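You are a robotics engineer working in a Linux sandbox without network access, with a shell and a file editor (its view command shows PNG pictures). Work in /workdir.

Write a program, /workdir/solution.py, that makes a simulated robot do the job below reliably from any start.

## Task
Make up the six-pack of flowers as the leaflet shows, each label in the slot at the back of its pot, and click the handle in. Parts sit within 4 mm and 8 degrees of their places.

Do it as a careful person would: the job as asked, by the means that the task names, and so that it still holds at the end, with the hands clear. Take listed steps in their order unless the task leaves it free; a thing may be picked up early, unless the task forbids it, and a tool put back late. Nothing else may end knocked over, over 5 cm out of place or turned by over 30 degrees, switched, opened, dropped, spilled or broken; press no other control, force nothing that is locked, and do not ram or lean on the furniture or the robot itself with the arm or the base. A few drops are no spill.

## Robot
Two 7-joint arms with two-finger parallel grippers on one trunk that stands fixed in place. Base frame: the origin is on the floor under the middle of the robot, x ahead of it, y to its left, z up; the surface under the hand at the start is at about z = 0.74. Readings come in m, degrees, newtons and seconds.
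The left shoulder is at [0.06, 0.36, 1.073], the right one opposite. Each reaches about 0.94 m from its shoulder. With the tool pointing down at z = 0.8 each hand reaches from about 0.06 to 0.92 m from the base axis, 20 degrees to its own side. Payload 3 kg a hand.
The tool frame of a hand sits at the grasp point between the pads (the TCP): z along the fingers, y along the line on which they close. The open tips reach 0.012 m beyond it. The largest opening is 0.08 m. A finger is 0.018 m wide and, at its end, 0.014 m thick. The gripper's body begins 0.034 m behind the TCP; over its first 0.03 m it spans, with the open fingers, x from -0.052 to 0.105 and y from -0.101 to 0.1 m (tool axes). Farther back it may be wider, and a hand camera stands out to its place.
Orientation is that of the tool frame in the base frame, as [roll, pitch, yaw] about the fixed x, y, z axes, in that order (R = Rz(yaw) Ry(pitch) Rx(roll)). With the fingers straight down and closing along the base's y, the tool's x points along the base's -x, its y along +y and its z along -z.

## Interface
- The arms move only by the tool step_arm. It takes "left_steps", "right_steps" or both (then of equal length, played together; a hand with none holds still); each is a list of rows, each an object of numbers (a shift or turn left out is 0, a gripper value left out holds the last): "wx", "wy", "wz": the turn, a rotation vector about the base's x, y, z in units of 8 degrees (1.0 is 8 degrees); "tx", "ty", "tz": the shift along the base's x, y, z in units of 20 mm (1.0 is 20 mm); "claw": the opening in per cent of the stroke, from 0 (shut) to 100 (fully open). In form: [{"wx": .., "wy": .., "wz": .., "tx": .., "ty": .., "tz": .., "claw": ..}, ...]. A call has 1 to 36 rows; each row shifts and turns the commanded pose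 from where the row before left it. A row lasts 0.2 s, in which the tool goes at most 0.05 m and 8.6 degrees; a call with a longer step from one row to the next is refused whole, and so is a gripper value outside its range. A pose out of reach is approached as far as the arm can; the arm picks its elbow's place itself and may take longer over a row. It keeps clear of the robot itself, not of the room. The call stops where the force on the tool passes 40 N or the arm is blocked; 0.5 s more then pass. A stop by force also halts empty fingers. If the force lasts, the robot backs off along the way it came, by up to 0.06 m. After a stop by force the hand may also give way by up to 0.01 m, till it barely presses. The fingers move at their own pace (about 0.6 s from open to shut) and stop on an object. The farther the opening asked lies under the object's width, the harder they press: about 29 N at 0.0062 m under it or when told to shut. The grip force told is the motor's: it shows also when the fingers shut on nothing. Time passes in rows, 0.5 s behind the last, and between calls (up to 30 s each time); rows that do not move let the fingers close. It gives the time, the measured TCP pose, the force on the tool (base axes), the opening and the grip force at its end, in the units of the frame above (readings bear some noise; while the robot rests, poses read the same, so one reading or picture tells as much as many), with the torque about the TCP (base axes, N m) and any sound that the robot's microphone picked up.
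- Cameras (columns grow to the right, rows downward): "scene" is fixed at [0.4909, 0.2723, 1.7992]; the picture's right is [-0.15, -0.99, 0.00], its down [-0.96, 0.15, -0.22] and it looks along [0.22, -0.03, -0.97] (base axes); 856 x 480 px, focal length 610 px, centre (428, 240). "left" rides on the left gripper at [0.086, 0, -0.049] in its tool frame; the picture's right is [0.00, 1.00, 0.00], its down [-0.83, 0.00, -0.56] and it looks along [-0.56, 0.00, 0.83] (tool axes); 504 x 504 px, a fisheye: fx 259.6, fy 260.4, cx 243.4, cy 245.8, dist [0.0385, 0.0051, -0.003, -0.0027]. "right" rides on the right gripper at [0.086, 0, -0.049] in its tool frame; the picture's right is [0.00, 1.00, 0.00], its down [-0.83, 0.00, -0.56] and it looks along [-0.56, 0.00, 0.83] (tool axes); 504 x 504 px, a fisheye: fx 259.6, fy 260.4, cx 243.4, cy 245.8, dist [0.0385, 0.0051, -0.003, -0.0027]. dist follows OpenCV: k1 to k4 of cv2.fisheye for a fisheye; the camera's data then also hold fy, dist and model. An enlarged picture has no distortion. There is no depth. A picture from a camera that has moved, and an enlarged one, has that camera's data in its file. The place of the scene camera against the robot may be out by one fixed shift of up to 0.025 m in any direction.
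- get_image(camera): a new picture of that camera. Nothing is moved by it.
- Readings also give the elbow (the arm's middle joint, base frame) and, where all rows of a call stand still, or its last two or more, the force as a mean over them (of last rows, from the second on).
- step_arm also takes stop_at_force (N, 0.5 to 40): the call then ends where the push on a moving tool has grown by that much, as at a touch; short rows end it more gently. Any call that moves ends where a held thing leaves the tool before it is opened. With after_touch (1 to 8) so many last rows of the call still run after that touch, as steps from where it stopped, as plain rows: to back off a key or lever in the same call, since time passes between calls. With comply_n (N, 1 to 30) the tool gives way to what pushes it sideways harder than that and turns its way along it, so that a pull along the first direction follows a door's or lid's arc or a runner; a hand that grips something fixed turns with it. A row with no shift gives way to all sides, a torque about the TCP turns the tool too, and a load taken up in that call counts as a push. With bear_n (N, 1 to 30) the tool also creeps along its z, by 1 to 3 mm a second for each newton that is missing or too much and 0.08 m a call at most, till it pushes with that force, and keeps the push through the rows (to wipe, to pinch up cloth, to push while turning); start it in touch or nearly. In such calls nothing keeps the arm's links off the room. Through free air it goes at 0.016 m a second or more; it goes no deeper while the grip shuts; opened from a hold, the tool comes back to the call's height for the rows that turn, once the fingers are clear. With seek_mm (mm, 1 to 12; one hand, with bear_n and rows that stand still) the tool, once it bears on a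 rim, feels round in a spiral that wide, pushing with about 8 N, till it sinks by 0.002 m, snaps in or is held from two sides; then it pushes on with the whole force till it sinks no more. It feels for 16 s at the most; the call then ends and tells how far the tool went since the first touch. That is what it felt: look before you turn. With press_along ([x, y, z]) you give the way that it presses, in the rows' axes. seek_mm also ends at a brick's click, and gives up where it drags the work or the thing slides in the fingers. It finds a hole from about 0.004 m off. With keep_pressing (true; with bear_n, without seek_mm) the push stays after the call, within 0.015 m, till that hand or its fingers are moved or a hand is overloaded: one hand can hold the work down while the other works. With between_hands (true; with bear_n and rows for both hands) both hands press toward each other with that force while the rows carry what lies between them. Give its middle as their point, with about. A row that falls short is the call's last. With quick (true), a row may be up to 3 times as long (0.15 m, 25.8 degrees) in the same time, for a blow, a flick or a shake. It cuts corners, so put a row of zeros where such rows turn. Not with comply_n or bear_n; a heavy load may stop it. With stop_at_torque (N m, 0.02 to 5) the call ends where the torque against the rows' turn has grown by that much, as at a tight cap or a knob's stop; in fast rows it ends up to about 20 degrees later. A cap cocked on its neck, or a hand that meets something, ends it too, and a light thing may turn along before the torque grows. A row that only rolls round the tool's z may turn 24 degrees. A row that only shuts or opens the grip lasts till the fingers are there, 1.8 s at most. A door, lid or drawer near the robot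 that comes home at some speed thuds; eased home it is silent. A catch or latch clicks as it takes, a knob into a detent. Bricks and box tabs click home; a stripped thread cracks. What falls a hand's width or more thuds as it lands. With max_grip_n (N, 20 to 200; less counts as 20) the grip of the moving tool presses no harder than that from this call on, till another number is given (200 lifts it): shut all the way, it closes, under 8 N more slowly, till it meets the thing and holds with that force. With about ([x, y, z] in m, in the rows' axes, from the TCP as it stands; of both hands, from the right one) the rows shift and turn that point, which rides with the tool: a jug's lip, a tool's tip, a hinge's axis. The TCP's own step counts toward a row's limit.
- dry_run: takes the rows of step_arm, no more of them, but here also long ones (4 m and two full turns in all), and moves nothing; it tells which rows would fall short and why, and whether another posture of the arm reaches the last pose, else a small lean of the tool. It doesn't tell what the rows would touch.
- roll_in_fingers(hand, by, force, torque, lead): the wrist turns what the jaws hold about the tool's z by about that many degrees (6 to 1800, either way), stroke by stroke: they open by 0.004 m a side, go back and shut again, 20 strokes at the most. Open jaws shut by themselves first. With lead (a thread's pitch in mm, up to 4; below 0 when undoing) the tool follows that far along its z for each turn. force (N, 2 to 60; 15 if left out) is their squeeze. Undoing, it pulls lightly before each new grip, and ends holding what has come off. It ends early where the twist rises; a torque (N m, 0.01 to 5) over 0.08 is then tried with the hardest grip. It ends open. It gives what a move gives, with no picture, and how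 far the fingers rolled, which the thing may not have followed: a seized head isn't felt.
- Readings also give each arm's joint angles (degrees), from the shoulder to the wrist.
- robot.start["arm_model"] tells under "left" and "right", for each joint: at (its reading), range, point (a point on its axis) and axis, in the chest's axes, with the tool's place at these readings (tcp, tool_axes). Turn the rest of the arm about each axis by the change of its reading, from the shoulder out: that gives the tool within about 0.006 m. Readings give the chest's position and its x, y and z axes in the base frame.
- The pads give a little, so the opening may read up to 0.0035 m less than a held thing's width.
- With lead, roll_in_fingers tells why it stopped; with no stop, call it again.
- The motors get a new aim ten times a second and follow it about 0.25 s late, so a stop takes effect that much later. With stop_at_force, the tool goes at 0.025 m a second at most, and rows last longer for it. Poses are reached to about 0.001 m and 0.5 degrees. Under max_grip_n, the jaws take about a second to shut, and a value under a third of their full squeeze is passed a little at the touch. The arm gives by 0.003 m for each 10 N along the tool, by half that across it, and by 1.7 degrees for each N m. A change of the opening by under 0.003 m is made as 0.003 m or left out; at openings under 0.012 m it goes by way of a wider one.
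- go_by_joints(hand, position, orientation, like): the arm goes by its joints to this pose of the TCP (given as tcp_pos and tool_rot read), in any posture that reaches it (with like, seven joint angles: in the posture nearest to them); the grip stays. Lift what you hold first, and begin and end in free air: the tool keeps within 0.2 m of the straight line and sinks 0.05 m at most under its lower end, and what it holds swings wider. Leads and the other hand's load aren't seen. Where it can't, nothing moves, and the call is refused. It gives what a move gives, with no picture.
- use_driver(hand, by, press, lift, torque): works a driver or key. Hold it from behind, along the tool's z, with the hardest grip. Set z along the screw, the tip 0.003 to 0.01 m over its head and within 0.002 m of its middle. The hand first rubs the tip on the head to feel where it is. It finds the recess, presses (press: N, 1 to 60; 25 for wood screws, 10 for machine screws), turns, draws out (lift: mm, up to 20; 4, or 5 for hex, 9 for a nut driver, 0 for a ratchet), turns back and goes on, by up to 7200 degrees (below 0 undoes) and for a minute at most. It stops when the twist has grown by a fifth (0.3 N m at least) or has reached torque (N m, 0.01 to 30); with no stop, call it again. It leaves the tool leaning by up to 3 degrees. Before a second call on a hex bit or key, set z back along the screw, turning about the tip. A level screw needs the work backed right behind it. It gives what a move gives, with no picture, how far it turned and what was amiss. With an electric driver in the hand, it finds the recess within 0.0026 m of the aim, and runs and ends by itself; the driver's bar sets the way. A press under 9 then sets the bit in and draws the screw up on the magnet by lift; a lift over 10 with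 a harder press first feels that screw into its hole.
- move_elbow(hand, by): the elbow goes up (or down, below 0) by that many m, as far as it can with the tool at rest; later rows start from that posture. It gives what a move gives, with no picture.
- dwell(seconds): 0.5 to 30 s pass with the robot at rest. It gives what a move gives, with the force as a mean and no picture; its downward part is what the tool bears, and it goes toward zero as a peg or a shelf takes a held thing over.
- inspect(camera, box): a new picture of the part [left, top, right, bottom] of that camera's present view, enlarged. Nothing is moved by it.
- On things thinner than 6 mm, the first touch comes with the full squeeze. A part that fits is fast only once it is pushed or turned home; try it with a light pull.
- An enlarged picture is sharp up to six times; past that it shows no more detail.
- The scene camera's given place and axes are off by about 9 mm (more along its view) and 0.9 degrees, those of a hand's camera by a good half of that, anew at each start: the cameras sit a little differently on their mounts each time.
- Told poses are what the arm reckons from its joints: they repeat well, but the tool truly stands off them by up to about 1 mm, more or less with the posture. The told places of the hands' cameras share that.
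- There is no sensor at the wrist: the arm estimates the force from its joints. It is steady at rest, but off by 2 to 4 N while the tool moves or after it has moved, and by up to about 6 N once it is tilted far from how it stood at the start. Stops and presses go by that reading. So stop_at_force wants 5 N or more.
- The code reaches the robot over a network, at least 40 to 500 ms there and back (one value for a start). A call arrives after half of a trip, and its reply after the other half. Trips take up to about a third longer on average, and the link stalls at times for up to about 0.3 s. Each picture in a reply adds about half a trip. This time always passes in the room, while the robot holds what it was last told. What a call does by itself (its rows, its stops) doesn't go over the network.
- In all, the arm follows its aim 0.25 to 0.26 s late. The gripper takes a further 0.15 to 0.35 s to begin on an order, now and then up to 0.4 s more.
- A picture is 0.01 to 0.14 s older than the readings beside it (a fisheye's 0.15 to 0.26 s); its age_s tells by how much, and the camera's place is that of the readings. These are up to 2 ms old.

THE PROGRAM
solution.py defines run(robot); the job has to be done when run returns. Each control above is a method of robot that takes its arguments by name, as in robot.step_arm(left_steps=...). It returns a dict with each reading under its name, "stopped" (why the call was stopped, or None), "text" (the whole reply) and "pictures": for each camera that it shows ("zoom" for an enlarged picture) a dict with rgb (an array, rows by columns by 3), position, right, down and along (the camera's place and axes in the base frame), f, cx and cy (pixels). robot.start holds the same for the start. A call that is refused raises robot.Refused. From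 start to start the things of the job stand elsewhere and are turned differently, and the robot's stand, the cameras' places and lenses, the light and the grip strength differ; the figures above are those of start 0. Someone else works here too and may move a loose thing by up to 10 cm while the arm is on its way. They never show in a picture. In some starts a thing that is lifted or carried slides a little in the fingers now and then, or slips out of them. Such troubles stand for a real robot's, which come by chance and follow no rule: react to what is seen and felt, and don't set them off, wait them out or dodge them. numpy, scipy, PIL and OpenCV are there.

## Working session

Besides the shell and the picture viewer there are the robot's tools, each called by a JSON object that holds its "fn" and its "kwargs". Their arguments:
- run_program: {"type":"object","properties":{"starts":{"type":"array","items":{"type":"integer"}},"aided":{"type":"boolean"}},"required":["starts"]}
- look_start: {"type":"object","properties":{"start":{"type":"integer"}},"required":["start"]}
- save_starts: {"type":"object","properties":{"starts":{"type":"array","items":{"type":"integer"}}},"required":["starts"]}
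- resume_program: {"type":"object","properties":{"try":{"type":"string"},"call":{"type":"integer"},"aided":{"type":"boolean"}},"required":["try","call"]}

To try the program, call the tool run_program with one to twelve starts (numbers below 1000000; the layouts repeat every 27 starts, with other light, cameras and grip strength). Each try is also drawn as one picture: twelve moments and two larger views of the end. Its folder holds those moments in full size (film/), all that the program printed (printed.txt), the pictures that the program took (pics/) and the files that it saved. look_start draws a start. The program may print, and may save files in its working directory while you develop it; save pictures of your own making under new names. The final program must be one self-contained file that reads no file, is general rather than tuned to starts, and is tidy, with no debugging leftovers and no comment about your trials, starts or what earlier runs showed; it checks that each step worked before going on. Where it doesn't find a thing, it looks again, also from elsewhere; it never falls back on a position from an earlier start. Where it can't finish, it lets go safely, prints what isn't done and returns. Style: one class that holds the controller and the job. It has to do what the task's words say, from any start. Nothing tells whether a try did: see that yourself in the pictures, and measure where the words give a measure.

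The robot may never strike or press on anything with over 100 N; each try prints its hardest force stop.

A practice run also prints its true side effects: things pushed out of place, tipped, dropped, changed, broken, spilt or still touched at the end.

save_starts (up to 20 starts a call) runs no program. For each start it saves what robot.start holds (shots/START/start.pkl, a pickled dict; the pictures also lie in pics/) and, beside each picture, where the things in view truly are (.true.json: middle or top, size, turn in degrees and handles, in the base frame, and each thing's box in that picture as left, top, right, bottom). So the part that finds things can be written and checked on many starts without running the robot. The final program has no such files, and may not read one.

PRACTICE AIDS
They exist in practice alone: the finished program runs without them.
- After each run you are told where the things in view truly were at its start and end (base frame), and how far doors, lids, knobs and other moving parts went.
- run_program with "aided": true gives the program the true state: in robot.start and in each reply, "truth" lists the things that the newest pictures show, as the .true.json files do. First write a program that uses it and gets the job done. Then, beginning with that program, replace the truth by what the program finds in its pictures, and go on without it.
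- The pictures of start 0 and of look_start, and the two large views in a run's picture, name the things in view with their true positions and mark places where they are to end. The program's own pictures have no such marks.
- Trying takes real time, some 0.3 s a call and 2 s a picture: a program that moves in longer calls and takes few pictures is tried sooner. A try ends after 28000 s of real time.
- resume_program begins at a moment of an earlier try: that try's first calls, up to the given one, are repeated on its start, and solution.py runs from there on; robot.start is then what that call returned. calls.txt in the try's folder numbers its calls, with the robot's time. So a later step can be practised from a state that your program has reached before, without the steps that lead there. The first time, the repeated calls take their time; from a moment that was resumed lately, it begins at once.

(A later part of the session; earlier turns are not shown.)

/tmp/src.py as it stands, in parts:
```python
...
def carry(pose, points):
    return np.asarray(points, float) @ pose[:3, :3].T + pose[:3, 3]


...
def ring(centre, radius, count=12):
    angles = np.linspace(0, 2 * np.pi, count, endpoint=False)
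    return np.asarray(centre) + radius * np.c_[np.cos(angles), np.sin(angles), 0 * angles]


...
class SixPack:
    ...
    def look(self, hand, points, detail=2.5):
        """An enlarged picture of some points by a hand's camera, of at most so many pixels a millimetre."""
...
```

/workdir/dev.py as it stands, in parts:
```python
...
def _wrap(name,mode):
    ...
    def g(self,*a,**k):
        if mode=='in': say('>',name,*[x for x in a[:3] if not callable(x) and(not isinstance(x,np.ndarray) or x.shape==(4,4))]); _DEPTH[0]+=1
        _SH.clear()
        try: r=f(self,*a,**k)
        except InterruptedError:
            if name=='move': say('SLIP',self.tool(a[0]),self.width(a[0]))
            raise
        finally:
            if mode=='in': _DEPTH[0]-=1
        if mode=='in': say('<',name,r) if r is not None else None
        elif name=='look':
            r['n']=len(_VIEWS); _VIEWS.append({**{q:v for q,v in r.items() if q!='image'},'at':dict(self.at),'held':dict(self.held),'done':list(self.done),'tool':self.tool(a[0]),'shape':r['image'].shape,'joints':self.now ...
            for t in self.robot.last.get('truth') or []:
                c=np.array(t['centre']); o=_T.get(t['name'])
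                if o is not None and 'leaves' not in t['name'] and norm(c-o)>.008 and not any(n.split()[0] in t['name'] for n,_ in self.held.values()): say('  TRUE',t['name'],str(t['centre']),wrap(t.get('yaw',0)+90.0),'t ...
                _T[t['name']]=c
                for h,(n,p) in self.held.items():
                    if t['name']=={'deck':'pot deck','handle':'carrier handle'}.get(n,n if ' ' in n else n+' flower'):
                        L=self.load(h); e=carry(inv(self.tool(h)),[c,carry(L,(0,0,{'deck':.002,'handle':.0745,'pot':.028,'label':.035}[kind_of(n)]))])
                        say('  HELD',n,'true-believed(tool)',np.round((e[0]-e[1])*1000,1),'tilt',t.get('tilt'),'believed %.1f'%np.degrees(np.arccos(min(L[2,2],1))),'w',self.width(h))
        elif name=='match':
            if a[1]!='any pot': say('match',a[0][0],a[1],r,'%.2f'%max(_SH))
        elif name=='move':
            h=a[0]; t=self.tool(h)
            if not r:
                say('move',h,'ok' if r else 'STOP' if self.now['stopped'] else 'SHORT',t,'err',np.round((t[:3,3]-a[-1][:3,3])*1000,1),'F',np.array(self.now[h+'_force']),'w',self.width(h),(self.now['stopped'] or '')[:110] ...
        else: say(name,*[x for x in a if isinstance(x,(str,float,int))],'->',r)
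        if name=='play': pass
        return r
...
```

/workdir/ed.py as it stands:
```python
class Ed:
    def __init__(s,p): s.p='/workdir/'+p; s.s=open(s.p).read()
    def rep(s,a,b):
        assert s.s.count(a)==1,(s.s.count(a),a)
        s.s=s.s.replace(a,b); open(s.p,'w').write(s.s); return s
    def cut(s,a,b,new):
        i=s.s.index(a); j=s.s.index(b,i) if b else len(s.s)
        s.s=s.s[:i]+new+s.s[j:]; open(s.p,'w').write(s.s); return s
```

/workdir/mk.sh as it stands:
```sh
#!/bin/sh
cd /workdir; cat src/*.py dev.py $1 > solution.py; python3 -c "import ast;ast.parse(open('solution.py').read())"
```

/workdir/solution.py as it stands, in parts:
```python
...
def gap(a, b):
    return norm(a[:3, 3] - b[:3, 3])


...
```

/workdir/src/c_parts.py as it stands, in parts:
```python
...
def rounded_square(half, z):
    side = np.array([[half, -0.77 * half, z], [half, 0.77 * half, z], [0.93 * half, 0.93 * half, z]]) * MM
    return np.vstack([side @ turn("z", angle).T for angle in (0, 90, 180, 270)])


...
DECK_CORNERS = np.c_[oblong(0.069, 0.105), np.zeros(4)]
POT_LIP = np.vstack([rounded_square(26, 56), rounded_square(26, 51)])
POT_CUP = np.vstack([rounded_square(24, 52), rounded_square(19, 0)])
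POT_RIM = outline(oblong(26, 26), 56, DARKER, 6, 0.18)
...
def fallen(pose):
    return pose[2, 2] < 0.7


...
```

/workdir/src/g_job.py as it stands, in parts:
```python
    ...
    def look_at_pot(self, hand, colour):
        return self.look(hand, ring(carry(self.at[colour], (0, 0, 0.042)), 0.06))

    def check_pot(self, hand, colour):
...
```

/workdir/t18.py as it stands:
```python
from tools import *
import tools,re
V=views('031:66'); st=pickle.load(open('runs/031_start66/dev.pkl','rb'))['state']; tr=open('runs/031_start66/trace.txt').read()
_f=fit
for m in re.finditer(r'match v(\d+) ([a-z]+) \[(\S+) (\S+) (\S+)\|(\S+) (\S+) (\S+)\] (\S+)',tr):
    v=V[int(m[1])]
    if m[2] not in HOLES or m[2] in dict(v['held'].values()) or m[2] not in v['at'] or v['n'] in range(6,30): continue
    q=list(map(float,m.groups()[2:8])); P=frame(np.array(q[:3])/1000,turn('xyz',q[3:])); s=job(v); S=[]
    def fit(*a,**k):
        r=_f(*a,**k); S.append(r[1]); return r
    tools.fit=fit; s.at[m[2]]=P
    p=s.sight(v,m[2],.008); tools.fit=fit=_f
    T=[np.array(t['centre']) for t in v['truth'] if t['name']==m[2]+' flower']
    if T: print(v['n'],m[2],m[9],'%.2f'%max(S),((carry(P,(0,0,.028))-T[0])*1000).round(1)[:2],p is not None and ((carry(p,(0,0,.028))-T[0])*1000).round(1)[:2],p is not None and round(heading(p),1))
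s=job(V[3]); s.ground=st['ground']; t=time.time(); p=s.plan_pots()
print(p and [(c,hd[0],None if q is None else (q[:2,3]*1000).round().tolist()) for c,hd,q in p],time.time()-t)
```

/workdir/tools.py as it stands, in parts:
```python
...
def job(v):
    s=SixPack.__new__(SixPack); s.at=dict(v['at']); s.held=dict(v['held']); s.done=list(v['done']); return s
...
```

View /workdir/v/a.png

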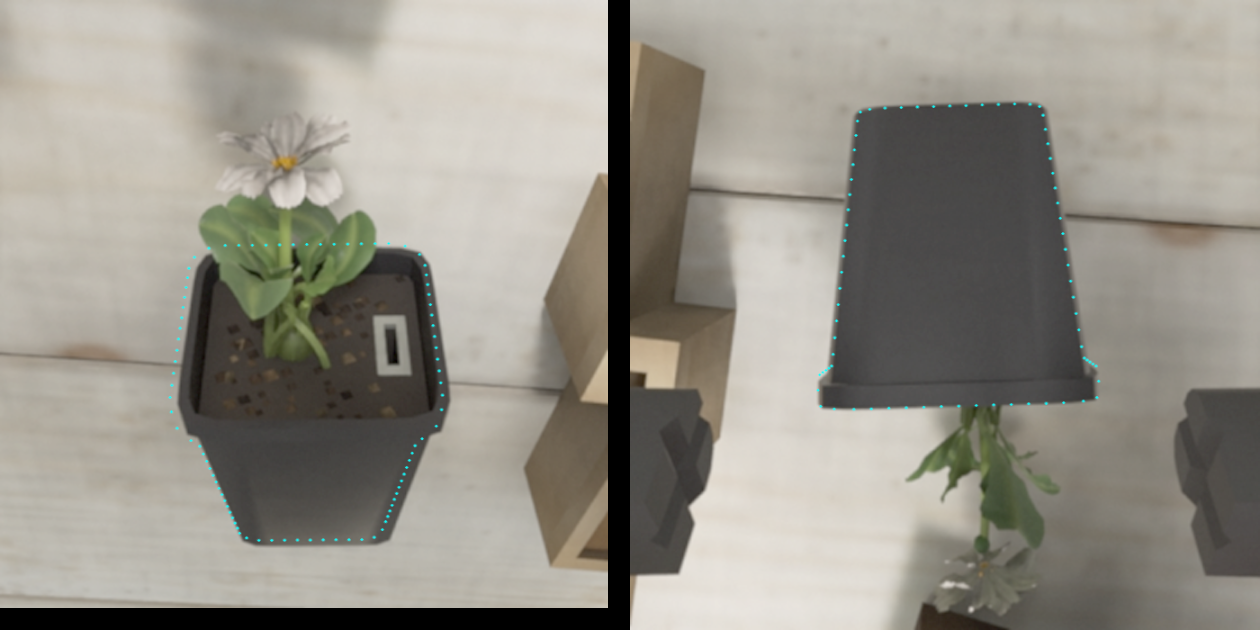

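```bash
cd /workdir && cat > /tmp/e.py <<'EOF'
import sys; sys.path.insert(0,'/workdir')
from ed import Ed
c=Ed('src/c_parts.py')
c.rep('rounded_square(26, 51)])','rounded_square(26, 51.7)])')
c.rep('rounded_square(24, 52), rounded_square(19, 0)','rounded_square(24.2, 52), rounded_square(19.2, 0)')
g=Ed('src/g_job.py')
g.rep('''        return self.look(hand, ring(carry(self.at[colour], (0, 0, 0.042)), 0.06))
''','''        return self.look(hand, ring(carry(self.at[colour], (0, 0, 0.042)), 0.06), 1.3 if fallen(self.at[colour]) else 2.5)
''')
d=Ed('dev.py'); d.rep("[15:75])","[15:115])")
t=Ed('t18.py')
t.rep("    tools.fit=fit; s.at[m[2]]=P\n","""    tools.fit=fit; s.at[m[2]]=P
    if not fallen(P): continue
    k=min(1,1300*gap(v['pose'],P)/v['f']); v={**v,'f':v['f']*k,'centre':(v['centre']+.5)*k-.5,'image':cv2.GaussianBlur(cv2.resize(v['rgb'].astype('f'),None,fx=k,fy=k,interpolation=cv2.INTER_AREA),(0,0),.8)}
""").cut("s=job(V[3])",None,"")
EOF
python3 /tmp/e.py; python3 t18.py; ./mk.sh
```

```text
34 white 0.81 0.76 [-0.5 -1.7] [-0.5 -0.4] -173.4
35 white 0.88 0.99 [-0.2 -2.5] [-0.2 -2.8] -174.4
36 white 0.55 0.73 [3.2 0.4] [0.9 0.2] -173.2
37 white 0.49 0.97 [-0.  -1.8] [-0.  -1.7] -174.4
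38 white 0.85 0.99 [-0.6 -2.4] [-0.6 -2.8] -174.5
39 white 0.51 0.75 [ 2.9 -0.5] [ 0.9 -0. ] -173.2
40 white 0.58 0.97 [ 0.  -1.7] [ 0.  -1.6] -174.4
41 white 0.83 0.99 [-0.8 -1.9] [-0.9 -2.4] -174.6
42 white 0.59 0.55 [ 3.5 -0.6] [1.2 0.2] -173.3
43 white 0.59 0.97 [-0.2 -1.9] [-0.2 -1.7] -174.4
44 white 0.86 0.99 [-0.5 -2.3] [-0.7 -2.7] -174.4
45 white 0.53 0.78 [ 0.2 -0.8] [ 0.8 -0.1] -173.4
46 white 0.50 0.57 [ 0. -1.] [ 0.2 -1.2] -177.1
```

{"fn": "run_program", "kwargs": {"starts": [70,71,72,73,74,75,76,77,78,79], "aided": true}}

```text
start 70: the program ran to its end; ended at 597 s after 227 calls; force stops 0; side effects: none; picture: runs/032_start70/film.png
truly, at the start (base frame, m): plant carrier middle [0.72, 0.204, 0.758], turned -110.0 degrees; pot deck middle [0.633, 0.493, 0.758], turned -88.0 degrees; red flower middle [0.866, -0.045, 0.768], turned -93.0 degrees; red label middle [0.631, -0.097, 0.78], turned -88.0 degrees; yellow flower middle [0.752, -0.176, 0.768], turned -79.0 degrees; yellow label middle [0.684, -0.149, 0.78], turned -88.0 degrees; purple flower middle [0.776, 0.009, 0.768], turned -94.0 degrees; purple label middle [0.68, -0.039, 0.78], turned -88.0 degrees; white flower middle [0.842, -0.114, 0.768], turned -89.0 degrees; white label middle [0.636, -0.151, 0.78], turned -88.0 degrees; orange flower middle [0.747, -0.064, 0.768], turned -101.0 degrees; orange label middle [0.632, -0.041, 0.78], turned -88.0 degrees; pink flower middle [0.877, 0.039, 0.768], turned -94.0 degrees; pink label middle [0.682, -0.094, 0.78], turned -88.0 degrees; carrier handle middle [0.804, 0.507, 0.819], turned -78.0 degrees; yellow flower leaves middle [0.748, -0.175, 0.822], turned to 0.0 degrees (shut 0.0, open 75.0)
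truly, at the end (base frame, m): plant carrier middle [0.72, 0.204, 0.758], turned -109.0 degrees; pot deck middle [0.719, 0.204, 0.771], turned -110.0 degrees; red flower middle [0.778, 0.259, 0.773], turned -110.0 degrees; red label middle [0.631, -0.097, 0.78], turned -88.0 degrees; yellow flower middle [0.753, 0.192, 0.773], turned -110.0 degrees; yellow label middle [0.684, -0.149, 0.78], turned -88.0 degrees; purple flower middle [0.729, 0.124, 0.773], turned -110.0 degrees; purple label middle [0.68, -0.039, 0.78], turned -88.0 degrees; white flower middle [0.833, -0.276, 0.768], turned -108.0 degrees; white label middle [0.636, -0.151, 0.78], turned -88.0 degrees; orange flower middle [0.798, 0.13, 0.784], turned 32.0 degrees; orange label middle [0.632, -0.041, 0.78], turned -88.0 degrees; pink flower middle [0.877, 0.039, 0.768], turned -94.0 degrees; pink label middle [0.682, -0.094, 0.78], turned -88.0 degrees; carrier handle middle [0.804, 0.507, 0.819], turned -78.0 degrees; white flower leaves middle [0.828, -0.275, 0.822], turned to -0.0 degrees (shut 0.0, open 75.0)
truly, parts that move: yellow flower leaves turns from 0 (shut) to 75 (open) degrees: 0 at the start, -0.5 to 0 on the way, 0 at the end; purple flower leaves turns from 0 (shut) to 75 (open) degrees: -0 at the start, -0 to -0 on the way, -0 at the end; orange flower leaves turns from 0 (shut) to 75 (open) degrees: -0 at the start, -0 to -0 on the way, -0 at the end; white flower leaves turns from 0 (shut) to 75 (open) degrees: -0 at the start, -0 to -0 on the way, -0 at the end; red flower leaves turns from 0 (shut) to 75 (open) degrees: 0 at the start, 0 to 0 on the way, 0 at the end
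 RuntimeError("not found: " + ", ".join(names))
RuntimeError: not found: orange

start 71: the program ran to its end; ended at 515 s after 275 calls; force stops 0; side effects: none; picture: runs/032_start71/film.png
truly, at the start (base frame, m): plant carrier middle [0.764, 0.21, 0.758], turned -84.0 degrees; pot deck middle [0.658, 0.492, 0.758], turned -88.0 degrees; red flower middle [0.87, -0.069, 0.768], turned -66.0 degrees; red label middle [0.611, -0.104, 0.78], turned -106.0 degrees; yellow flower middle [0.749, -0.206, 0.768], turned -121.0 degrees; yellow label middle [0.645, -0.171, 0.78], turned -106.0 degrees; purple flower middle [0.758, -0.004, 0.768], turned -76.0 degrees; purple label middle [0.675, -0.065, 0.78], turned -106.0 degrees; white flower middle [0.882, -0.187, 0.768], turned -80.0 degrees; white label middle [0.598, -0.158, 0.78], turned -106.0 degrees; orange flower middle [0.624, 0.039, 0.768], turned -58.0 degrees; orange label middle [0.629, -0.052, 0.78], turned -106.0 degrees; pink flower middle [0.855, 0.018, 0.768], turned -91.0 degrees; pink label middle [0.66, -0.118, 0.78], turned -106.0 degrees; carrier handle middle [0.84, 0.51, 0.819], turned -99.0 degrees; yellow flower leaves middle [0.747, -0.203, 0.822], turned to 0.0 degrees (shut 0.0, open 75.0)
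truly, at the end (base frame, m): plant carrier middle [0.764, 0.21, 0.758], turned -84.0 degrees; pot deck middle [0.764, 0.209, 0.771], turned -84.0 degrees; red flower middle [0.793, 0.284, 0.773], turned -84.0 degrees; red label middle [0.809, 0.284, 0.809], turned -84.0 degrees; yellow flower middle [0.801, 0.213, 0.773], turned -84.0 degrees; yellow label middle [0.816, 0.213, 0.809], turned -84.0 degrees; purple flower middle [0.808, 0.14, 0.773], turned -84.0 degrees; purple label middle [0.825, 0.142, 0.809], turned -84.0 degrees; white flower middle [0.721, 0.276, 0.773], turned -84.0 degrees; white label middle [0.739, 0.278, 0.809], turned -84.0 degrees; orange flower middle [0.728, 0.206, 0.773], turned -84.0 degrees; orange label middle [0.745, 0.207, 0.809], turned -84.0 degrees; pink flower middle [0.735, 0.134, 0.773], turned -84.0 degrees; pink label middle [0.752, 0.137, 0.809], turned -88.0 degrees; carrier handle middle [0.764, 0.21, 0.82], turned -84.0 degrees; deck rest middle [0.658, 0.492, 0.748], turned -88.0 degrees
truly, parts that move: yellow flower leaves turns from 0 (shut) to 75 (open) degrees: 0 at the start, 0 to 0 on the way, 0 at the end; orange flower leaves turns from 0 (shut) to 75 (open) degrees: -0 at the start, -0 to -0 on the way, -0 at the end; purple flower leaves turns from 0 (shut) to 75 (open) degrees: -0 at the start, -0 to -0 on the way, -0 at the end; pink flower leaves turns from 0 (shut) to 75 (open) degrees: -0 at the start, -0.1 to 0.1 on the way, -0 at the end; white flower leaves turns from 0 (shut) to 75 (open) degrees: -0 at the start, -0 to -0 on the way, -0 at the end; red flower leaves turns from 0 (shut) to 75 (open) degrees: 0 at the start, 0 to 0 on the way, 0 at the end

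start 72: the program ran to its end; ended at 574 s after 283 calls; force stops 0; side effects: none; picture: runs/032_start72/film.png
truly, at the start (base frame, m): plant carrier middle [0.729, 0.216, 0.758], turned -80.0 degrees; pot deck middle [0.642, 0.487, 0.758], turned -76.0 degrees; red flower middle [0.857, -0.085, 0.768], turned -93.0 degrees; red label middle [0.616, -0.124, 0.78], turned -101.0 degrees; yellow flower middle [0.745, -0.162, 0.768], turned -88.0 degrees; yellow label middle [0.655, -0.188, 0.78], turned -101.0 degrees; purple flower middle [0.769, 0.022, 0.768], turned -84.0 degrees; purple label middle [0.676, -0.08, 0.78], turned -101.0 degrees; white flower middle [0.846, -0.163, 0.768], turned -77.0 degrees; white label middle [0.608, -0.179, 0.78], turned -101.0 degrees; orange flower middle [0.756, -0.066, 0.768], turned -85.0 degrees; orange label middle [0.629, -0.071, 0.78], turned -101.0 degrees; pink flower middle [0.86, 0.023, 0.768], turned -110.0 degrees; pink label middle [0.665, -0.134, 0.78], turned -101.0 degrees; carrier handle middle [0.841, 0.539, 0.819], turned -88.0 degrees; label block middle [0.641, -0.129, 0.752], turned -101.0 degrees
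truly, at the end (base frame, m): plant carrier middle [0.729, 0.216, 0.758], turned -80.0 degrees; pot deck middle [0.729, 0.216, 0.771], turned -80.0 degrees; red flower middle [0.751, 0.293, 0.773], turned -80.0 degrees; red label middle [0.766, 0.296, 0.809], turned -80.0 degrees; yellow flower middle [0.764, 0.222, 0.773], turned -80.0 degrees; yellow label middle [0.78, 0.224, 0.809], turned -80.0 degrees; purple flower middle [0.777, 0.151, 0.773], turned -80.0 degrees; purple label middle [0.792, 0.154, 0.809], turned -80.0 degrees; white flower middle [0.68, 0.28, 0.773], turned -80.0 degrees; white label middle [0.695, 0.283, 0.809], turned -80.0 degrees; orange flower middle [0.694, 0.21, 0.773], turned -80.0 degrees; orange label middle [0.709, 0.213, 0.809], turned -80.0 degrees; pink flower middle [0.706, 0.139, 0.773], turned -80.0 degrees; pink label middle [0.723, 0.142, 0.809], turned -83.0 degrees; carrier handle middle [0.729, 0.216, 0.82], turned -80.0 degrees; deck rest middle [0.642, 0.487, 0.748], turned -76.0 degrees
truly, parts that move: purple flower leaves turns from 0 (shut) to 75 (open) degrees: -0 at the start, -0 to -0 on the way, -0 at the end; yellow flower leaves turns from 0 (shut) to 75 (open) degrees: 0 at the start, 0 to 0 on the way, 0 at the end; orange flower leaves turns from 0 (shut) to 75 (open) degrees: -0 at the start, -0 to -0 on the way, -0 at the end; red flower leaves turns from 0 (shut) to 75 (open) degrees: 0 at the start, 0 to 0 on the way, 0 at the end; white flower leaves turns from 0 (shut) to 75 (open) degrees: -0 at the start, -0 to -0 on the way, -0 at the end; pink flower leaves turns from 0 (shut) to 75 (open) degrees: -0 at the start, -0 to 3.1 on the way, -0 at the end

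start 73: the program ran to its end; ended at 222 s after 80 calls; force stops 0; side effects: none; picture: runs/032_start73/film.png
truly, at the start (base frame, m): plant carrier middle [0.716, 0.229, 0.758], turned -106.0 degrees; pot deck middle [0.639, 0.501, 0.758], turned -95.0 degrees; red flower middle [0.758, -0.093, 0.768], turned -75.0 degrees; red label middle [0.606, -0.127, 0.78], turned -76.0 degrees; yellow flower middle [0.734, -0.201, 0.768], turned -93.0 degrees; yellow label middle [0.669, -0.168, 0.78], turned -76.0 degrees; purple flower middle [0.746, 0.033, 0.768], turned -100.0 degrees; purple label middle [0.642, -0.061, 0.78], turned -76.0 degrees; white flower middle [0.813, -0.217, 0.768], turned -82.0 degrees; white label middle [0.623, -0.18, 0.78], turned -76.0 degrees; orange flower middle [0.626, 0.034, 0.768], turned -128.0 degrees; orange label middle [0.595, -0.073, 0.78], turned -76.0 degrees; pink flower middle [0.825, 0.01, 0.768], turned -82.0 degrees; pink label middle [0.655, -0.114, 0.78], turned -76.0 degrees; carrier handle middle [0.836, 0.539, 0.819], turned -91.0 degrees; yellow flower leaves middle [0.731, -0.2, 0.822], turned to 0.0 degrees (shut 0.0, open 75.0)
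truly, at the end (base frame, m): plant carrier middle [0.716, 0.229, 0.758], turned -106.0 degrees; pot deck middle [0.717, 0.229, 0.771], turned -106.0 degrees; red flower middle [0.758, -0.096, 0.768], turned -69.0 degrees; red label middle [0.606, -0.127, 0.78], turned -76.0 degrees; yellow flower middle [0.732, -0.033, 0.763], turned -118.0 degrees; yellow label middle [0.669, -0.168, 0.78], turned -76.0 degrees; purple flower middle [0.731, 0.15, 0.773], turned -106.0 degrees; purple label middle [0.642, -0.061, 0.78], turned -76.0 degrees; white flower middle [0.813, -0.217, 0.768], turned -82.0 degrees; white label middle [0.623, -0.18, 0.78], turned -76.0 degrees; orange flower middle [0.626, 0.034, 0.768], turned -128.0 degrees; orange label middle [0.595, -0.073, 0.78], turned -76.0 degrees; pink flower middle [0.825, 0.01, 0.768], turned -82.0 degrees; pink label middle [0.655, -0.114, 0.78], turned -76.0 degrees; carrier handle middle [0.836, 0.539, 0.819], turned -91.0 degrees; pink flower leaves middle [0.82, 0.009, 0.822], turned to -0.0 degrees (shut 0.0, open 75.0)
truly, parts that move: yellow flower leaves turns from 0 (shut) to 75 (open) degrees: 0 at the start, 0 to 0 on the way, 0 at the end; orange flower leaves turns from 0 (shut) to 75 (open) degrees: -0 at the start, -0 to -0 on the way, -0 at the end; purple flower leaves turns from 0 (shut) to 75 (open) degrees: -0 at the start, -0 to -0 on the way, -0 at the end; pink flower leaves turns from 0 (shut) to 75 (open) degrees: -0 at the start, -0 to -0 on the way, -0 at the end
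t the remaining pots")
RuntimeError: no way was found to set the remaining pots

start 74: the program ran to its end; ended at 602 s after 311 calls; force stops 0; side effects: none; picture: runs/032_start74/film.png
truly, at the start (base frame, m): plant carrier middle [0.742, 0.208, 0.758], turned -82.0 degrees; pot deck middle [0.649, 0.496, 0.758], turned -103.0 degrees; red flower middle [0.881, -0.081, 0.768], turned -98.0 degrees; red label middle [0.595, -0.036, 0.78], turned -82.0 degrees; yellow flower middle [0.744, -0.179, 0.768], turned -81.0 degrees; yellow label middle [0.653, -0.084, 0.78], turned -82.0 degrees; purple flower middle [0.744, 0.012, 0.768], turned -69.0 degrees; purple label middle [0.638, 0.025, 0.78], turned -82.0 degrees; white flower middle [0.902, -0.156, 0.768], turned -87.0 degrees; white label middle [0.605, -0.09, 0.78], turned -82.0 degrees; orange flower middle [0.744, -0.101, 0.768], turned -107.0 degrees; orange label middle [0.59, 0.019, 0.78], turned -82.0 degrees; pink flower middle [0.852, 0.017, 0.768], turned -95.0 degrees; pink label middle [0.645, -0.03, 0.78], turned -82.0 degrees; carrier handle middle [0.823, 0.545, 0.819], turned -101.0 degrees; yellow flower leaves middle [0.74, -0.178, 0.822], turned to 0.0 degrees (shut 0.0, open 75.0)
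truly, at the end (base frame, m): plant carrier middle [0.742, 0.208, 0.758], turned -82.0 degrees; pot deck middle [0.742, 0.208, 0.771], turned -82.0 degrees; red flower middle [0.768, 0.285, 0.773], turned -82.0 degrees; red label middle [0.783, 0.286, 0.809], turned -82.0 degrees; yellow flower middle [0.778, 0.213, 0.773], turned -82.0 degrees; yellow label middle [0.794, 0.214, 0.809], turned -82.0 degrees; purple flower middle [0.788, 0.143, 0.773], turned -82.0 degrees; purple label middle [0.804, 0.145, 0.809], turned -82.0 degrees; white flower middle [0.696, 0.275, 0.773], turned -82.0 degrees; white label middle [0.712, 0.277, 0.809], turned -82.0 degrees; orange flower middle [0.706, 0.203, 0.773], turned -82.0 degrees; orange label middle [0.724, 0.205, 0.809], turned -82.0 degrees; pink flower middle [0.716, 0.131, 0.773], turned -82.0 degrees; pink label middle [0.732, 0.134, 0.809], turned -85.0 degrees; carrier handle middle [0.742, 0.208, 0.82], turned -82.0 degrees; deck rest middle [0.649, 0.496, 0.748], turned -103.0 degrees
truly, parts that move: yellow flower leaves turns from 0 (shut) to 75 (open) degrees: 0 at the start, 0 to 0 on the way, 0 at the end; purple flower leaves turns from 0 (shut) to 75 (open) degrees: -0 at the start, -0 to -0 on the way, -0 at the end; orange flower leaves turns from 0 (shut) to 75 (open) degrees: -0 at the start, -0 to -0 on the way, -0 at the end; pink flower leaves turns from 0 (shut) to 75 (open) degrees: 0 at the start, 0 to 0.1 on the way, -0 at the end; red flower leaves turns from 0 (shut) to 75 (open) degrees: 0 at the start, 0 to 0 on the way, 0 at the end; white flower leaves turns from 0 (shut) to 75 (open) degrees: -0 at the start, -0 to -0 on the way, -0 at the end

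start 75: the program ran to its end; ended at 741 s after 336 calls; force stops 0; side effects: none; picture: runs/032_start75/film.png
truly, at the start (base frame, m): plant carrier middle [0.71, 0.202, 0.758], turned -97.0 degrees; pot deck middle [0.633, 0.477, 0.758], turned -98.0 degrees; red flower middle [0.905, -0.081, 0.768], turned -78.0 degrees; red label middle [0.627, -0.094, 0.78], turned -96.0 degrees; yellow flower middle [0.762, -0.204, 0.768], turned -92.0 degrees; yellow label middle [0.671, -0.154, 0.78], turned -96.0 degrees; purple flower middle [0.75, 0.013, 0.768], turned -90.0 degrees; purple label middle [0.683, -0.045, 0.78], turned -96.0 degrees; white flower middle [0.89, -0.173, 0.768], turned -64.0 degrees; white label middle [0.624, -0.149, 0.78], turned -96.0 degrees; orange flower middle [0.765, -0.068, 0.768], turned -91.0 degrees; orange label middle [0.635, -0.04, 0.78], turned -96.0 degrees; pink flower middle [0.852, -0.001, 0.768], turned -110.0 degrees; pink label middle [0.677, -0.099, 0.78], turned -96.0 degrees; carrier handle middle [0.828, 0.501, 0.819], turned -73.0 degrees; yellow flower leaves middle [0.759, -0.202, 0.822], turned to 0.0 degrees (shut 0.0, open 75.0)
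truly, at the end (base frame, m): plant carrier middle [0.71, 0.201, 0.758], turned -97.0 degrees; pot deck middle [0.71, 0.202, 0.771], turned -97.0 degrees; red flower middle [0.754, 0.269, 0.773], turned -97.0 degrees; red label middle [0.77, 0.267, 0.809], turned -97.0 degrees; yellow flower middle [0.746, 0.197, 0.773], turned -97.0 degrees; yellow label middle [0.762, 0.195, 0.809], turned -97.0 degrees; purple flower middle [0.738, 0.125, 0.773], turned -97.0 degrees; purple label middle [0.755, 0.124, 0.809], turned -97.0 degrees; white flower middle [0.683, 0.277, 0.773], turned -97.0 degrees; white label middle [0.698, 0.275, 0.809], turned -97.0 degrees; orange flower middle [0.675, 0.206, 0.773], turned -97.0 degrees; orange label middle [0.69, 0.204, 0.809], turned -97.0 degrees; pink flower middle [0.666, 0.135, 0.773], turned -97.0 degrees; pink label middle [0.684, 0.133, 0.809], turned -98.0 degrees; carrier handle middle [0.71, 0.201, 0.82], turned -97.0 degrees; deck rest middle [0.633, 0.477, 0.748], turned -98.0 degrees
truly, parts that move: yellow flower leaves turns from 0 (shut) to 75 (open) degrees: 0 at the start, 0 to 0 on the way, 0 at the end; purple flower leaves turns from 0 (shut) to 75 (open) degrees: -0 at the start, -0 to -0 on the way, -0 at the end; orange flower leaves turns from 0 (shut) to 75 (open) degrees: -0 at the start, -0 to -0 on the way, -0 at the end; white flower leaves turns from 0 (shut) to 75 (open) degrees: -0 at the start, -0 to -0 on the way, -0 at the end; pink flower leaves turns from 0 (shut) to 75 (open) degrees: -0 at the start, -0 to 1.3 on the way, -0 at the end; red flower leaves turns from 0 (shut) to 75 (open) degrees: 0 at the start, 0 to 0 on the way, 0 at the end

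start 76: the program ran to its end; ended at 542 s after 277 calls; force stops 0; side effects: none; picture: runs/032_start76/film.png
truly, at the start (base frame, m): plant carrier middle [0.746, 0.211, 0.758], turned -102.0 degrees; pot deck middle [0.626, 0.512, 0.758], turned -85.0 degrees; red flower middle [0.835, -0.077, 0.768], turned -87.0 degrees; red label middle [0.604, -0.1, 0.78], turned -68.0 degrees; yellow flower middle [0.746, -0.188, 0.768], turned -97.0 degrees; yellow label middle [0.671, -0.133, 0.78], turned -68.0 degrees; purple flower middle [0.749, -0.007, 0.768], turned -68.0 degrees; purple label middle [0.631, -0.031, 0.78], turned -68.0 degrees; white flower middle [0.833, -0.164, 0.768], turned -83.0 degrees; white label middle [0.627, -0.151, 0.78], turned -68.0 degrees; orange flower middle [0.762, -0.101, 0.768], turned -88.0 degrees; orange label middle [0.586, -0.048, 0.78], turned -68.0 degrees; pink flower middle [0.83, 0.006, 0.768], turned -105.0 degrees; pink label middle [0.651, -0.082, 0.78], turned -68.0 degrees; carrier handle middle [0.822, 0.506, 0.819], turned -79.0 degrees; yellow flower leaves middle [0.743, -0.186, 0.822], turned to 0.0 degrees (shut 0.0, open 75.0)
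truly, at the end (base frame, m): plant carrier middle [0.746, 0.211, 0.758], turned -102.0 degrees; pot deck middle [0.747, 0.212, 0.771], turned -103.0 degrees; red flower middle [0.797, 0.274, 0.773], turned -102.0 degrees; red label middle [0.814, 0.27, 0.809], turned -102.0 degrees; yellow flower middle [0.782, 0.203, 0.773], turned -103.0 degrees; yellow label middle [0.797, 0.199, 0.809], turned -102.0 degrees; purple flower middle [0.767, 0.134, 0.773], turned -102.0 degrees; purple label middle [0.782, 0.131, 0.809], turned -102.0 degrees; white flower middle [0.728, 0.29, 0.773], turned -103.0 degrees; white label middle [0.745, 0.286, 0.809], turned -103.0 degrees; orange flower middle [0.711, 0.219, 0.773], turned -103.0 degrees; orange label middle [0.727, 0.215, 0.809], turned -103.0 degrees; pink flower middle [0.696, 0.15, 0.773], turned -102.0 degrees; pink label middle [0.712, 0.146, 0.809], turned -105.0 degrees; carrier handle middle [0.746, 0.211, 0.82], turned -102.0 degrees; deck rest middle [0.626, 0.512, 0.748], turned -85.0 degrees
truly, parts that move: yellow flower leaves turns from 0 (shut) to 75 (open) degrees: 0 at the start, 0 to 0 on the way, 0 at the end; purple flower leaves turns from 0 (shut) to 75 (open) degrees: -0 at the start, -0 to -0 on the way, -0 at the end; pink flower leaves turns from 0 (shut) to 75 (open) degrees: -0 at the start, -0.2 to 1.1 on the way, -0 at the end; orange flower leaves turns from 0 (shut) to 75 (open) degrees: -0 at the start, -0 to -0 on the way, -0 at the end; red flower leaves turns from 0 (shut) to 75 (open) degrees: 0 at the start, 0 to 0 on the way, 0 at the end; white flower leaves turns from 0 (shut) to 75 (open) degrees: -0 at the start, -0 to -0 on the way, -0 at the end

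start 77: the program ran to its end; ended at 604 s after 309 calls; force stops 0; side effects: none; picture: runs/032_start77/film.png
truly, at the start (base frame, m): plant carrier middle [0.731, 0.213, 0.758], turned -105.0 degrees; pot deck middle [0.639, 0.519, 0.758], turned -83.0 degrees; red flower middle [0.894, -0.075, 0.768], turned -78.0 degrees; red label middle [0.606, -0.095, 0.78], turned -99.0 degrees; yellow flower middle [0.758, -0.21, 0.768], turned -105.0 degrees; yellow label middle [0.647, -0.157, 0.78], turned -99.0 degrees; purple flower middle [0.758, 0.023, 0.768], turned -73.0 degrees; purple label middle [0.664, -0.048, 0.78], turned -99.0 degrees; white flower middle [0.881, -0.192, 0.768], turned -89.0 degrees; white label middle [0.6, -0.15, 0.78], turned -99.0 degrees; orange flower middle [0.737, -0.111, 0.768], turned -93.0 degrees; orange label middle [0.617, -0.041, 0.78], turned -99.0 degrees; pink flower middle [0.839, 0.003, 0.768], turned -104.0 degrees; pink label middle [0.656, -0.103, 0.78], turned -99.0 degrees; carrier handle middle [0.821, 0.532, 0.819], turned -69.0 degrees; orange flower leaves middle [0.732, -0.112, 0.821], turned to -0.0 degrees (shut 0.0, open 75.0)
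truly, at the end (base frame, m): plant carrier middle [0.731, 0.213, 0.758], turned -105.0 degrees; pot deck middle [0.73, 0.213, 0.771], turned -105.0 degrees; red flower middle [0.785, 0.272, 0.773], turned -105.0 degrees; red label middle [0.799, 0.268, 0.809], turned -105.0 degrees; yellow flower middle [0.765, 0.203, 0.773], turned -105.0 degrees; yellow label middle [0.78, 0.2, 0.809], turned -105.0 degrees; purple flower middle [0.747, 0.134, 0.773], turned -105.0 degrees; purple label middle [0.762, 0.131, 0.809], turned -105.0 degrees; white flower middle [0.714, 0.292, 0.773], turned -105.0 degrees; white label middle [0.73, 0.288, 0.809], turned -106.0 degrees; orange flower middle [0.696, 0.221, 0.773], turned -105.0 degrees; orange label middle [0.711, 0.217, 0.809], turned -105.0 degrees; pink flower middle [0.676, 0.154, 0.773], turned -105.0 degrees; pink label middle [0.693, 0.149, 0.809], turned -108.0 degrees; carrier handle middle [0.731, 0.213, 0.82], turned -105.0 degrees; deck rest middle [0.639, 0.519, 0.748], turned -83.0 degrees
truly, parts that move: orange flower leaves turns from 0 (shut) to 75 (open) degrees: -0 at the start, -0 to -0 on the way, -0 at the end; purple flower leaves turns from 0 (shut) to 75 (open) degrees: -0 at the start, -0 to -0 on the way, -0 at the end; pink flower leaves turns from 0 (shut) to 75 (open) degrees: -0 at the start, -0.3 to 1 on the way, -0 at the end; white flower leaves turns from 0 (shut) to 75 (open) degrees: -0 at the start, -0 to -0 on the way, -0 at the end; red flower leaves turns from 0 (shut) to 75 (open) degrees: 0 at the start, 0 to 0 on the way, 0 at the end; yellow flower leaves turns from 0 (shut) to 75 (open) degrees: 0 at the start, 0 to 0 on the way, 0 at the end

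start 78: the program ran to its end; ended at 596 s after 285 calls; force stops 0; side effects: none; picture: runs/032_start78/film.png
truly, at the start (base frame, m): plant carrier middle [0.743, 0.235, 0.758], turned -92.0 degrees; pot deck middle [0.672, 0.545, 0.758], turned -94.0 degrees; red flower middle [0.881, -0.067, 0.768], turned -107.0 degrees; red label middle [0.595, -0.03, 0.78], turned -104.0 degrees; yellow flower middle [0.659, -0.186, 0.768], turned -60.0 degrees; yellow label middle [0.631, -0.095, 0.78], turned -104.0 degrees; purple flower middle [0.728, 0.009, 0.768], turned -87.0 degrees; purple label middle [0.657, 0.011, 0.78], turned -104.0 degrees; white flower middle [0.75, -0.19, 0.768], turned -55.0 degrees; white label middle [0.584, -0.084, 0.78], turned -104.0 degrees; orange flower middle [0.757, -0.074, 0.768], turned -110.0 degrees; orange label middle [0.611, 0.023, 0.78], turned -104.0 degrees; pink flower middle [0.832, 0.032, 0.768], turned -75.0 degrees; pink label middle [0.644, -0.042, 0.78], turned -104.0 degrees; carrier handle middle [0.824, 0.538, 0.819], turned -93.0 degrees; yellow flower leaves middle [0.655, -0.187, 0.822], turned to 0.0 degrees (shut 0.0, open 75.0)
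truly, at the end (base frame, m): plant carrier middle [0.744, 0.234, 0.758], turned -92.0 degrees; pot deck middle [0.744, 0.234, 0.771], turned -92.0 degrees; red flower middle [0.783, 0.306, 0.773], turned -92.0 degrees; red label middle [0.798, 0.305, 0.809], turned -92.0 degrees; yellow flower middle [0.78, 0.234, 0.773], turned -92.0 degrees; yellow label middle [0.795, 0.233, 0.809], turned -92.0 degrees; purple flower middle [0.777, 0.161, 0.773], turned -92.0 degrees; purple label middle [0.793, 0.161, 0.809], turned -92.0 degrees; white flower middle [0.71, 0.308, 0.773], turned -92.0 degrees; white label middle [0.728, 0.307, 0.809], turned -92.0 degrees; orange flower middle [0.709, 0.235, 0.773], turned -92.0 degrees; orange label middle [0.724, 0.235, 0.809], turned -92.0 degrees; pink flower middle [0.705, 0.164, 0.773], turned -92.0 degrees; pink label middle [0.723, 0.164, 0.809], turned -94.0 degrees; carrier handle middle [0.744, 0.234, 0.82], turned -92.0 degrees; deck rest middle [0.672, 0.545, 0.748], turned -94.0 degrees
truly, parts that move: yellow flower leaves turns from 0 (shut) to 75 (open) degrees: 0 at the start, 0 to 0 on the way, 0 at the end; purple flower leaves turns from 0 (shut) to 75 (open) degrees: -0 at the start, -0 to -0 on the way, -0 at the end; pink flower leaves turns from 0 (shut) to 75 (open) degrees: -0 at the start, -0 to 0.3 on the way, -0 at the end; red flower leaves turns from 0 (shut) to 75 (open) degrees: 0 at the start, 0 to 0 on the way, 0 at the end; orange flower leaves turns from 0 (shut) to 75 (open) degrees: -0 at the start, -0 to -0 on the way, -0 at the end; white flower leaves turns from 0 (shut) to 75 (open) degrees: -0 at the start, -0 to -0 on the way, -0 at the end

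start 79: the program ran to its end; ended at 276 s after 118 calls; force stops 0; side effects: none; picture: runs/032_start79/film.png
truly, at the start (base frame, m): plant carrier middle [0.779, 0.208, 0.758], turned -90.0 degrees; pot deck middle [0.67, 0.523, 0.758], turned -118.0 degrees; red flower middle [0.844, -0.077, 0.768], turned -99.0 degrees; red label middle [0.604, -0.078, 0.78], turned -83.0 degrees; yellow flower middle [0.744, -0.197, 0.768], turned -105.0 degrees; yellow label middle [0.661, -0.127, 0.78], turned -83.0 degrees; purple flower middle [0.746, -0.039, 0.768], turned -112.0 degrees; purple label middle [0.648, -0.018, 0.78], turned -83.0 degrees; white flower middle [0.837, -0.172, 0.768], turned -64.0 degrees; white label middle [0.614, -0.133, 0.78], turned -83.0 degrees; orange flower middle [0.75, -0.116, 0.768], turned -94.0 degrees; orange label middle [0.6, -0.023, 0.78], turned -83.0 degrees; pink flower middle [0.859, 0.008, 0.768], turned -114.0 degrees; pink label middle [0.654, -0.072, 0.78], turned -83.0 degrees; carrier handle middle [0.906, 0.496, 0.819], turned -89.0 degrees; yellow flower leaves middle [0.742, -0.194, 0.822], turned to 0.0 degrees (shut 0.0, open 75.0)
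truly, at the end (base frame, m): plant carrier middle [0.779, 0.208, 0.758], turned -90.0 degrees; pot deck middle [0.778, 0.208, 0.771], turned -90.0 degrees; red flower middle [0.895, -0.069, 0.763], turned -20.0 degrees; red label middle [0.604, -0.078, 0.78], turned -83.0 degrees; yellow flower middle [0.814, 0.208, 0.773], turned -91.0 degrees; yellow label middle [0.661, -0.127, 0.78], turned -83.0 degrees; purple flower middle [0.815, 0.136, 0.773], turned -90.0 degrees; purple label middle [0.648, -0.018, 0.78], turned -83.0 degrees; white flower middle [0.837, -0.172, 0.768], turned -64.0 degrees; white label middle [0.614, -0.133, 0.78], turned -83.0 degrees; orange flower middle [0.757, 0.409, 0.768], turned -90.0 degrees; orange label middle [0.6, -0.023, 0.78], turned -83.0 degrees; pink flower middle [0.86, 0.01, 0.768], turned -112.0 degrees; pink label middle [0.654, -0.072, 0.78], turned -83.0 degrees; carrier handle middle [0.906, 0.496, 0.819], turned -89.0 degrees; orange flower leaves middle [0.753, 0.407, 0.821], turned to -0.0 degrees (shut 0.0, open 75.0)
truly, parts that move: yellow flower leaves turns from 0 (shut) to 75 (open) degrees: 0 at the start, 0 to 0 on the way, 0 at the end; purple flower leaves turns from 0 (shut) to 75 (open) degrees: -0 at the start, -0 to -0 on the way, -0 at the end; pink flower leaves turns from 0 (shut) to 75 (open) degrees: -0 at the start, -0 to -0 on the way, -0 at the end; orange flower leaves turns from 0 (shut) to 75 (open) degrees: -0 at the start, -0 to -0 on the way, -0 at the end; red flower leaves turns from 0 (shut) to 75 (open) degrees: 0 at the start, 0 to 0 on the way, 0 at the end
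t the remaining pots")
RuntimeError: no way was found to set the remaining pots
```

```bash
cd /workdir && ls && wc -l src/*.py && python3 sm.py 032 | awk '/==/{n=0} n++<14'
```

```text
base.py
core.py
dev.py
ed.py
ex.py
fk.py
m1.py
meas.py
mk.sh
mkres.py
mont.py
pics
runs
shots
sm.py
solution.py
src
src_old1
src_old2
src_old3
start0
t1.py
t10.py
t11.py
t12.py
t13.py
t14.py
t15.py
t16.py
t17.py
t18.py
t19.py
t2.py
t20.py
t21.py
t3.py
t4.py
t5.py
t6.py
t7.py
t8.py
t9.py
tools.py
truths.py
v
   70 src/a_geom.py
  154 src/b_see.py
  345 src/c_parts.py
  127 src/d_arm.py
  108 src/e_plan.py
  197 src/f_look.py
  357 src/g_job.py
 1358 total
== 032_start70 227   596.3
 67 TEXT stopped in row 7 (left hand): the held thing left the tool; the commanded pose is now the measured one
 67 SLIP [750.8 35.8 919.4|-179.9 -29.8 -7.7] 0.0317
 68 > search (purple)
 71 > search (purple yellow red pink orange white)
104 TRUE red flower [0.806, -0.032, 0.768] -4 tilt 0 was [0.866, -0.045, 0.768]
104 match v35 red None 0.09
104 < take_pot False
104 > search (yellow red pink orange white)
144 TEXT stopped in row 4 (left hand): the held thing left the tool; the commanded pose is now the measured one
144 SLIP [788.1 -32.5 878.4|-179.6 -29.7 -13.4] 0.0317
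145 > search (yellow)
148 > search (yellow pink orange white)
158 TEXT heard: thud
== 032_start71 275   515.1
== 032_start72 283   573.9
== 032_start73  80   221.7
 62 TEXT heard: thud
 62 TEXT stopped in row 15 (left hand): the held thing left the tool; the commanded pose is now the measured one
 62 SLIP [731.1 64.4 940.1|179.9 -30.0 -11.2] 0.0334
 63 > search (yellow)
 65 match v23 yellow None 0.44
 67 > search (yellow red pink orange white)
 70 match v25 yellow None 0.46
 72 > search (yellow red pink orange white)
 74 match v27 yellow None 0.47
 76 > search (yellow red pink orange white)
 78 match v29 yellow None 0.48
 80 Error RuntimeError('no way was found to set the remaining pots')
== 032_start74 311   601.9
 94 TRUE pink flower [0.898, 0.053, 0.768] -5 tilt 0 was [0.852, 0.017, 0.768]
 94 match v33 pink None 0.08
 94 < take_pot False
 94 > search (red pink orange white)
 97 TRUE pink flower [0.907, 0.061, 0.768] -5 tilt 0 was [0.898, 0.053, 0.768]
== 032_start75 336   740.4
== 032_start76 277   541.5
 60 TRUE purple flower [0.737, 0.046, 0.768] 19 tilt 0 was [0.749, -0.007, 0.768]
 60 match v21 purple None 0.20
 60 < take_pot False
 60 > search (purple red pink orange white)
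== 032_start77 309   603.5
== 032_start78 285   595.9
 53 HELD purple true-believed(tool) [-3.5 1.2 1.1] tilt 4 believed 0.2 w 0.0515
 54 HELD purple true-believed(tool) [-2.5 0.7 -0.3] tilt 4 believed 1.4 w 0.0515
 82 HELD red true-believed(tool) [-3.2 0. 1.3] tilt 4 believed 0.4 w 0.0515
 90 TRUE red flower [0.759, -0.004, 0.768] -11 tilt 0 was [0.732, 0.037, 0.768]
 90 match v31 red None 0.06
 90 < take_pot False
 90 > search (red pink orange white)
272 HELD handle true-believed(tool) [-1.3 -5.3 -2.1] tilt 4 believed 0.2 w 0.0171
273 HELD handle true-believed(tool) [-1.3 -4.8 -3. ] tilt 4 believed 0.2 w 0.0171
274 HELD handle true-believed(tool) [-1.3 -5.3 -2.1] tilt 4 believed 0.2 w 0.0171
283 move left SHORT [743.8 235.8 956.1|150.4 0.4 88.1] err [ -0.6 -0.3 -13. ] F [ 0.9 0.2 -1. ] w 0.04 
== 032_start79 118   275.5
 42 HELD deck true-believed(tool) [-2.1 0.1 5.3] tilt 2 believed 0.3 w 0.0246
 44 HELD deck true-believed(tool) [-2.9 0.1 4.5] tilt 3 believed 0.1 w 0.0246
 45 move left STOP [779.1 210.6 781.5|179.9 -19.4 89.5] err [0.1 0.2 3. ] F [0. 0.7 0. ] w 0.0246 4 (left hand): touch; the commanded p
 46 HELD deck true-believed(tool) [-2.8 -0.3 2.8] tilt 0 believed 0.2 w 0.0246
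 46 match v18 deck None 0.39
 97 TEXT heard: thud
 97 TEXT stopped in row 7 (left hand): the held thing left the tool; the commanded pose is now the measured one
 97 SLIP [824.6 -42.2 920.4|179.9 -35.2 -8.0] 0.0382
 98 > search (red)
101 > search (red pink orange white)
106 > search (red pink orange white)
112 > search (red pink orange white)
118 Error RuntimeError('no way was found to set the remaining pots')
```

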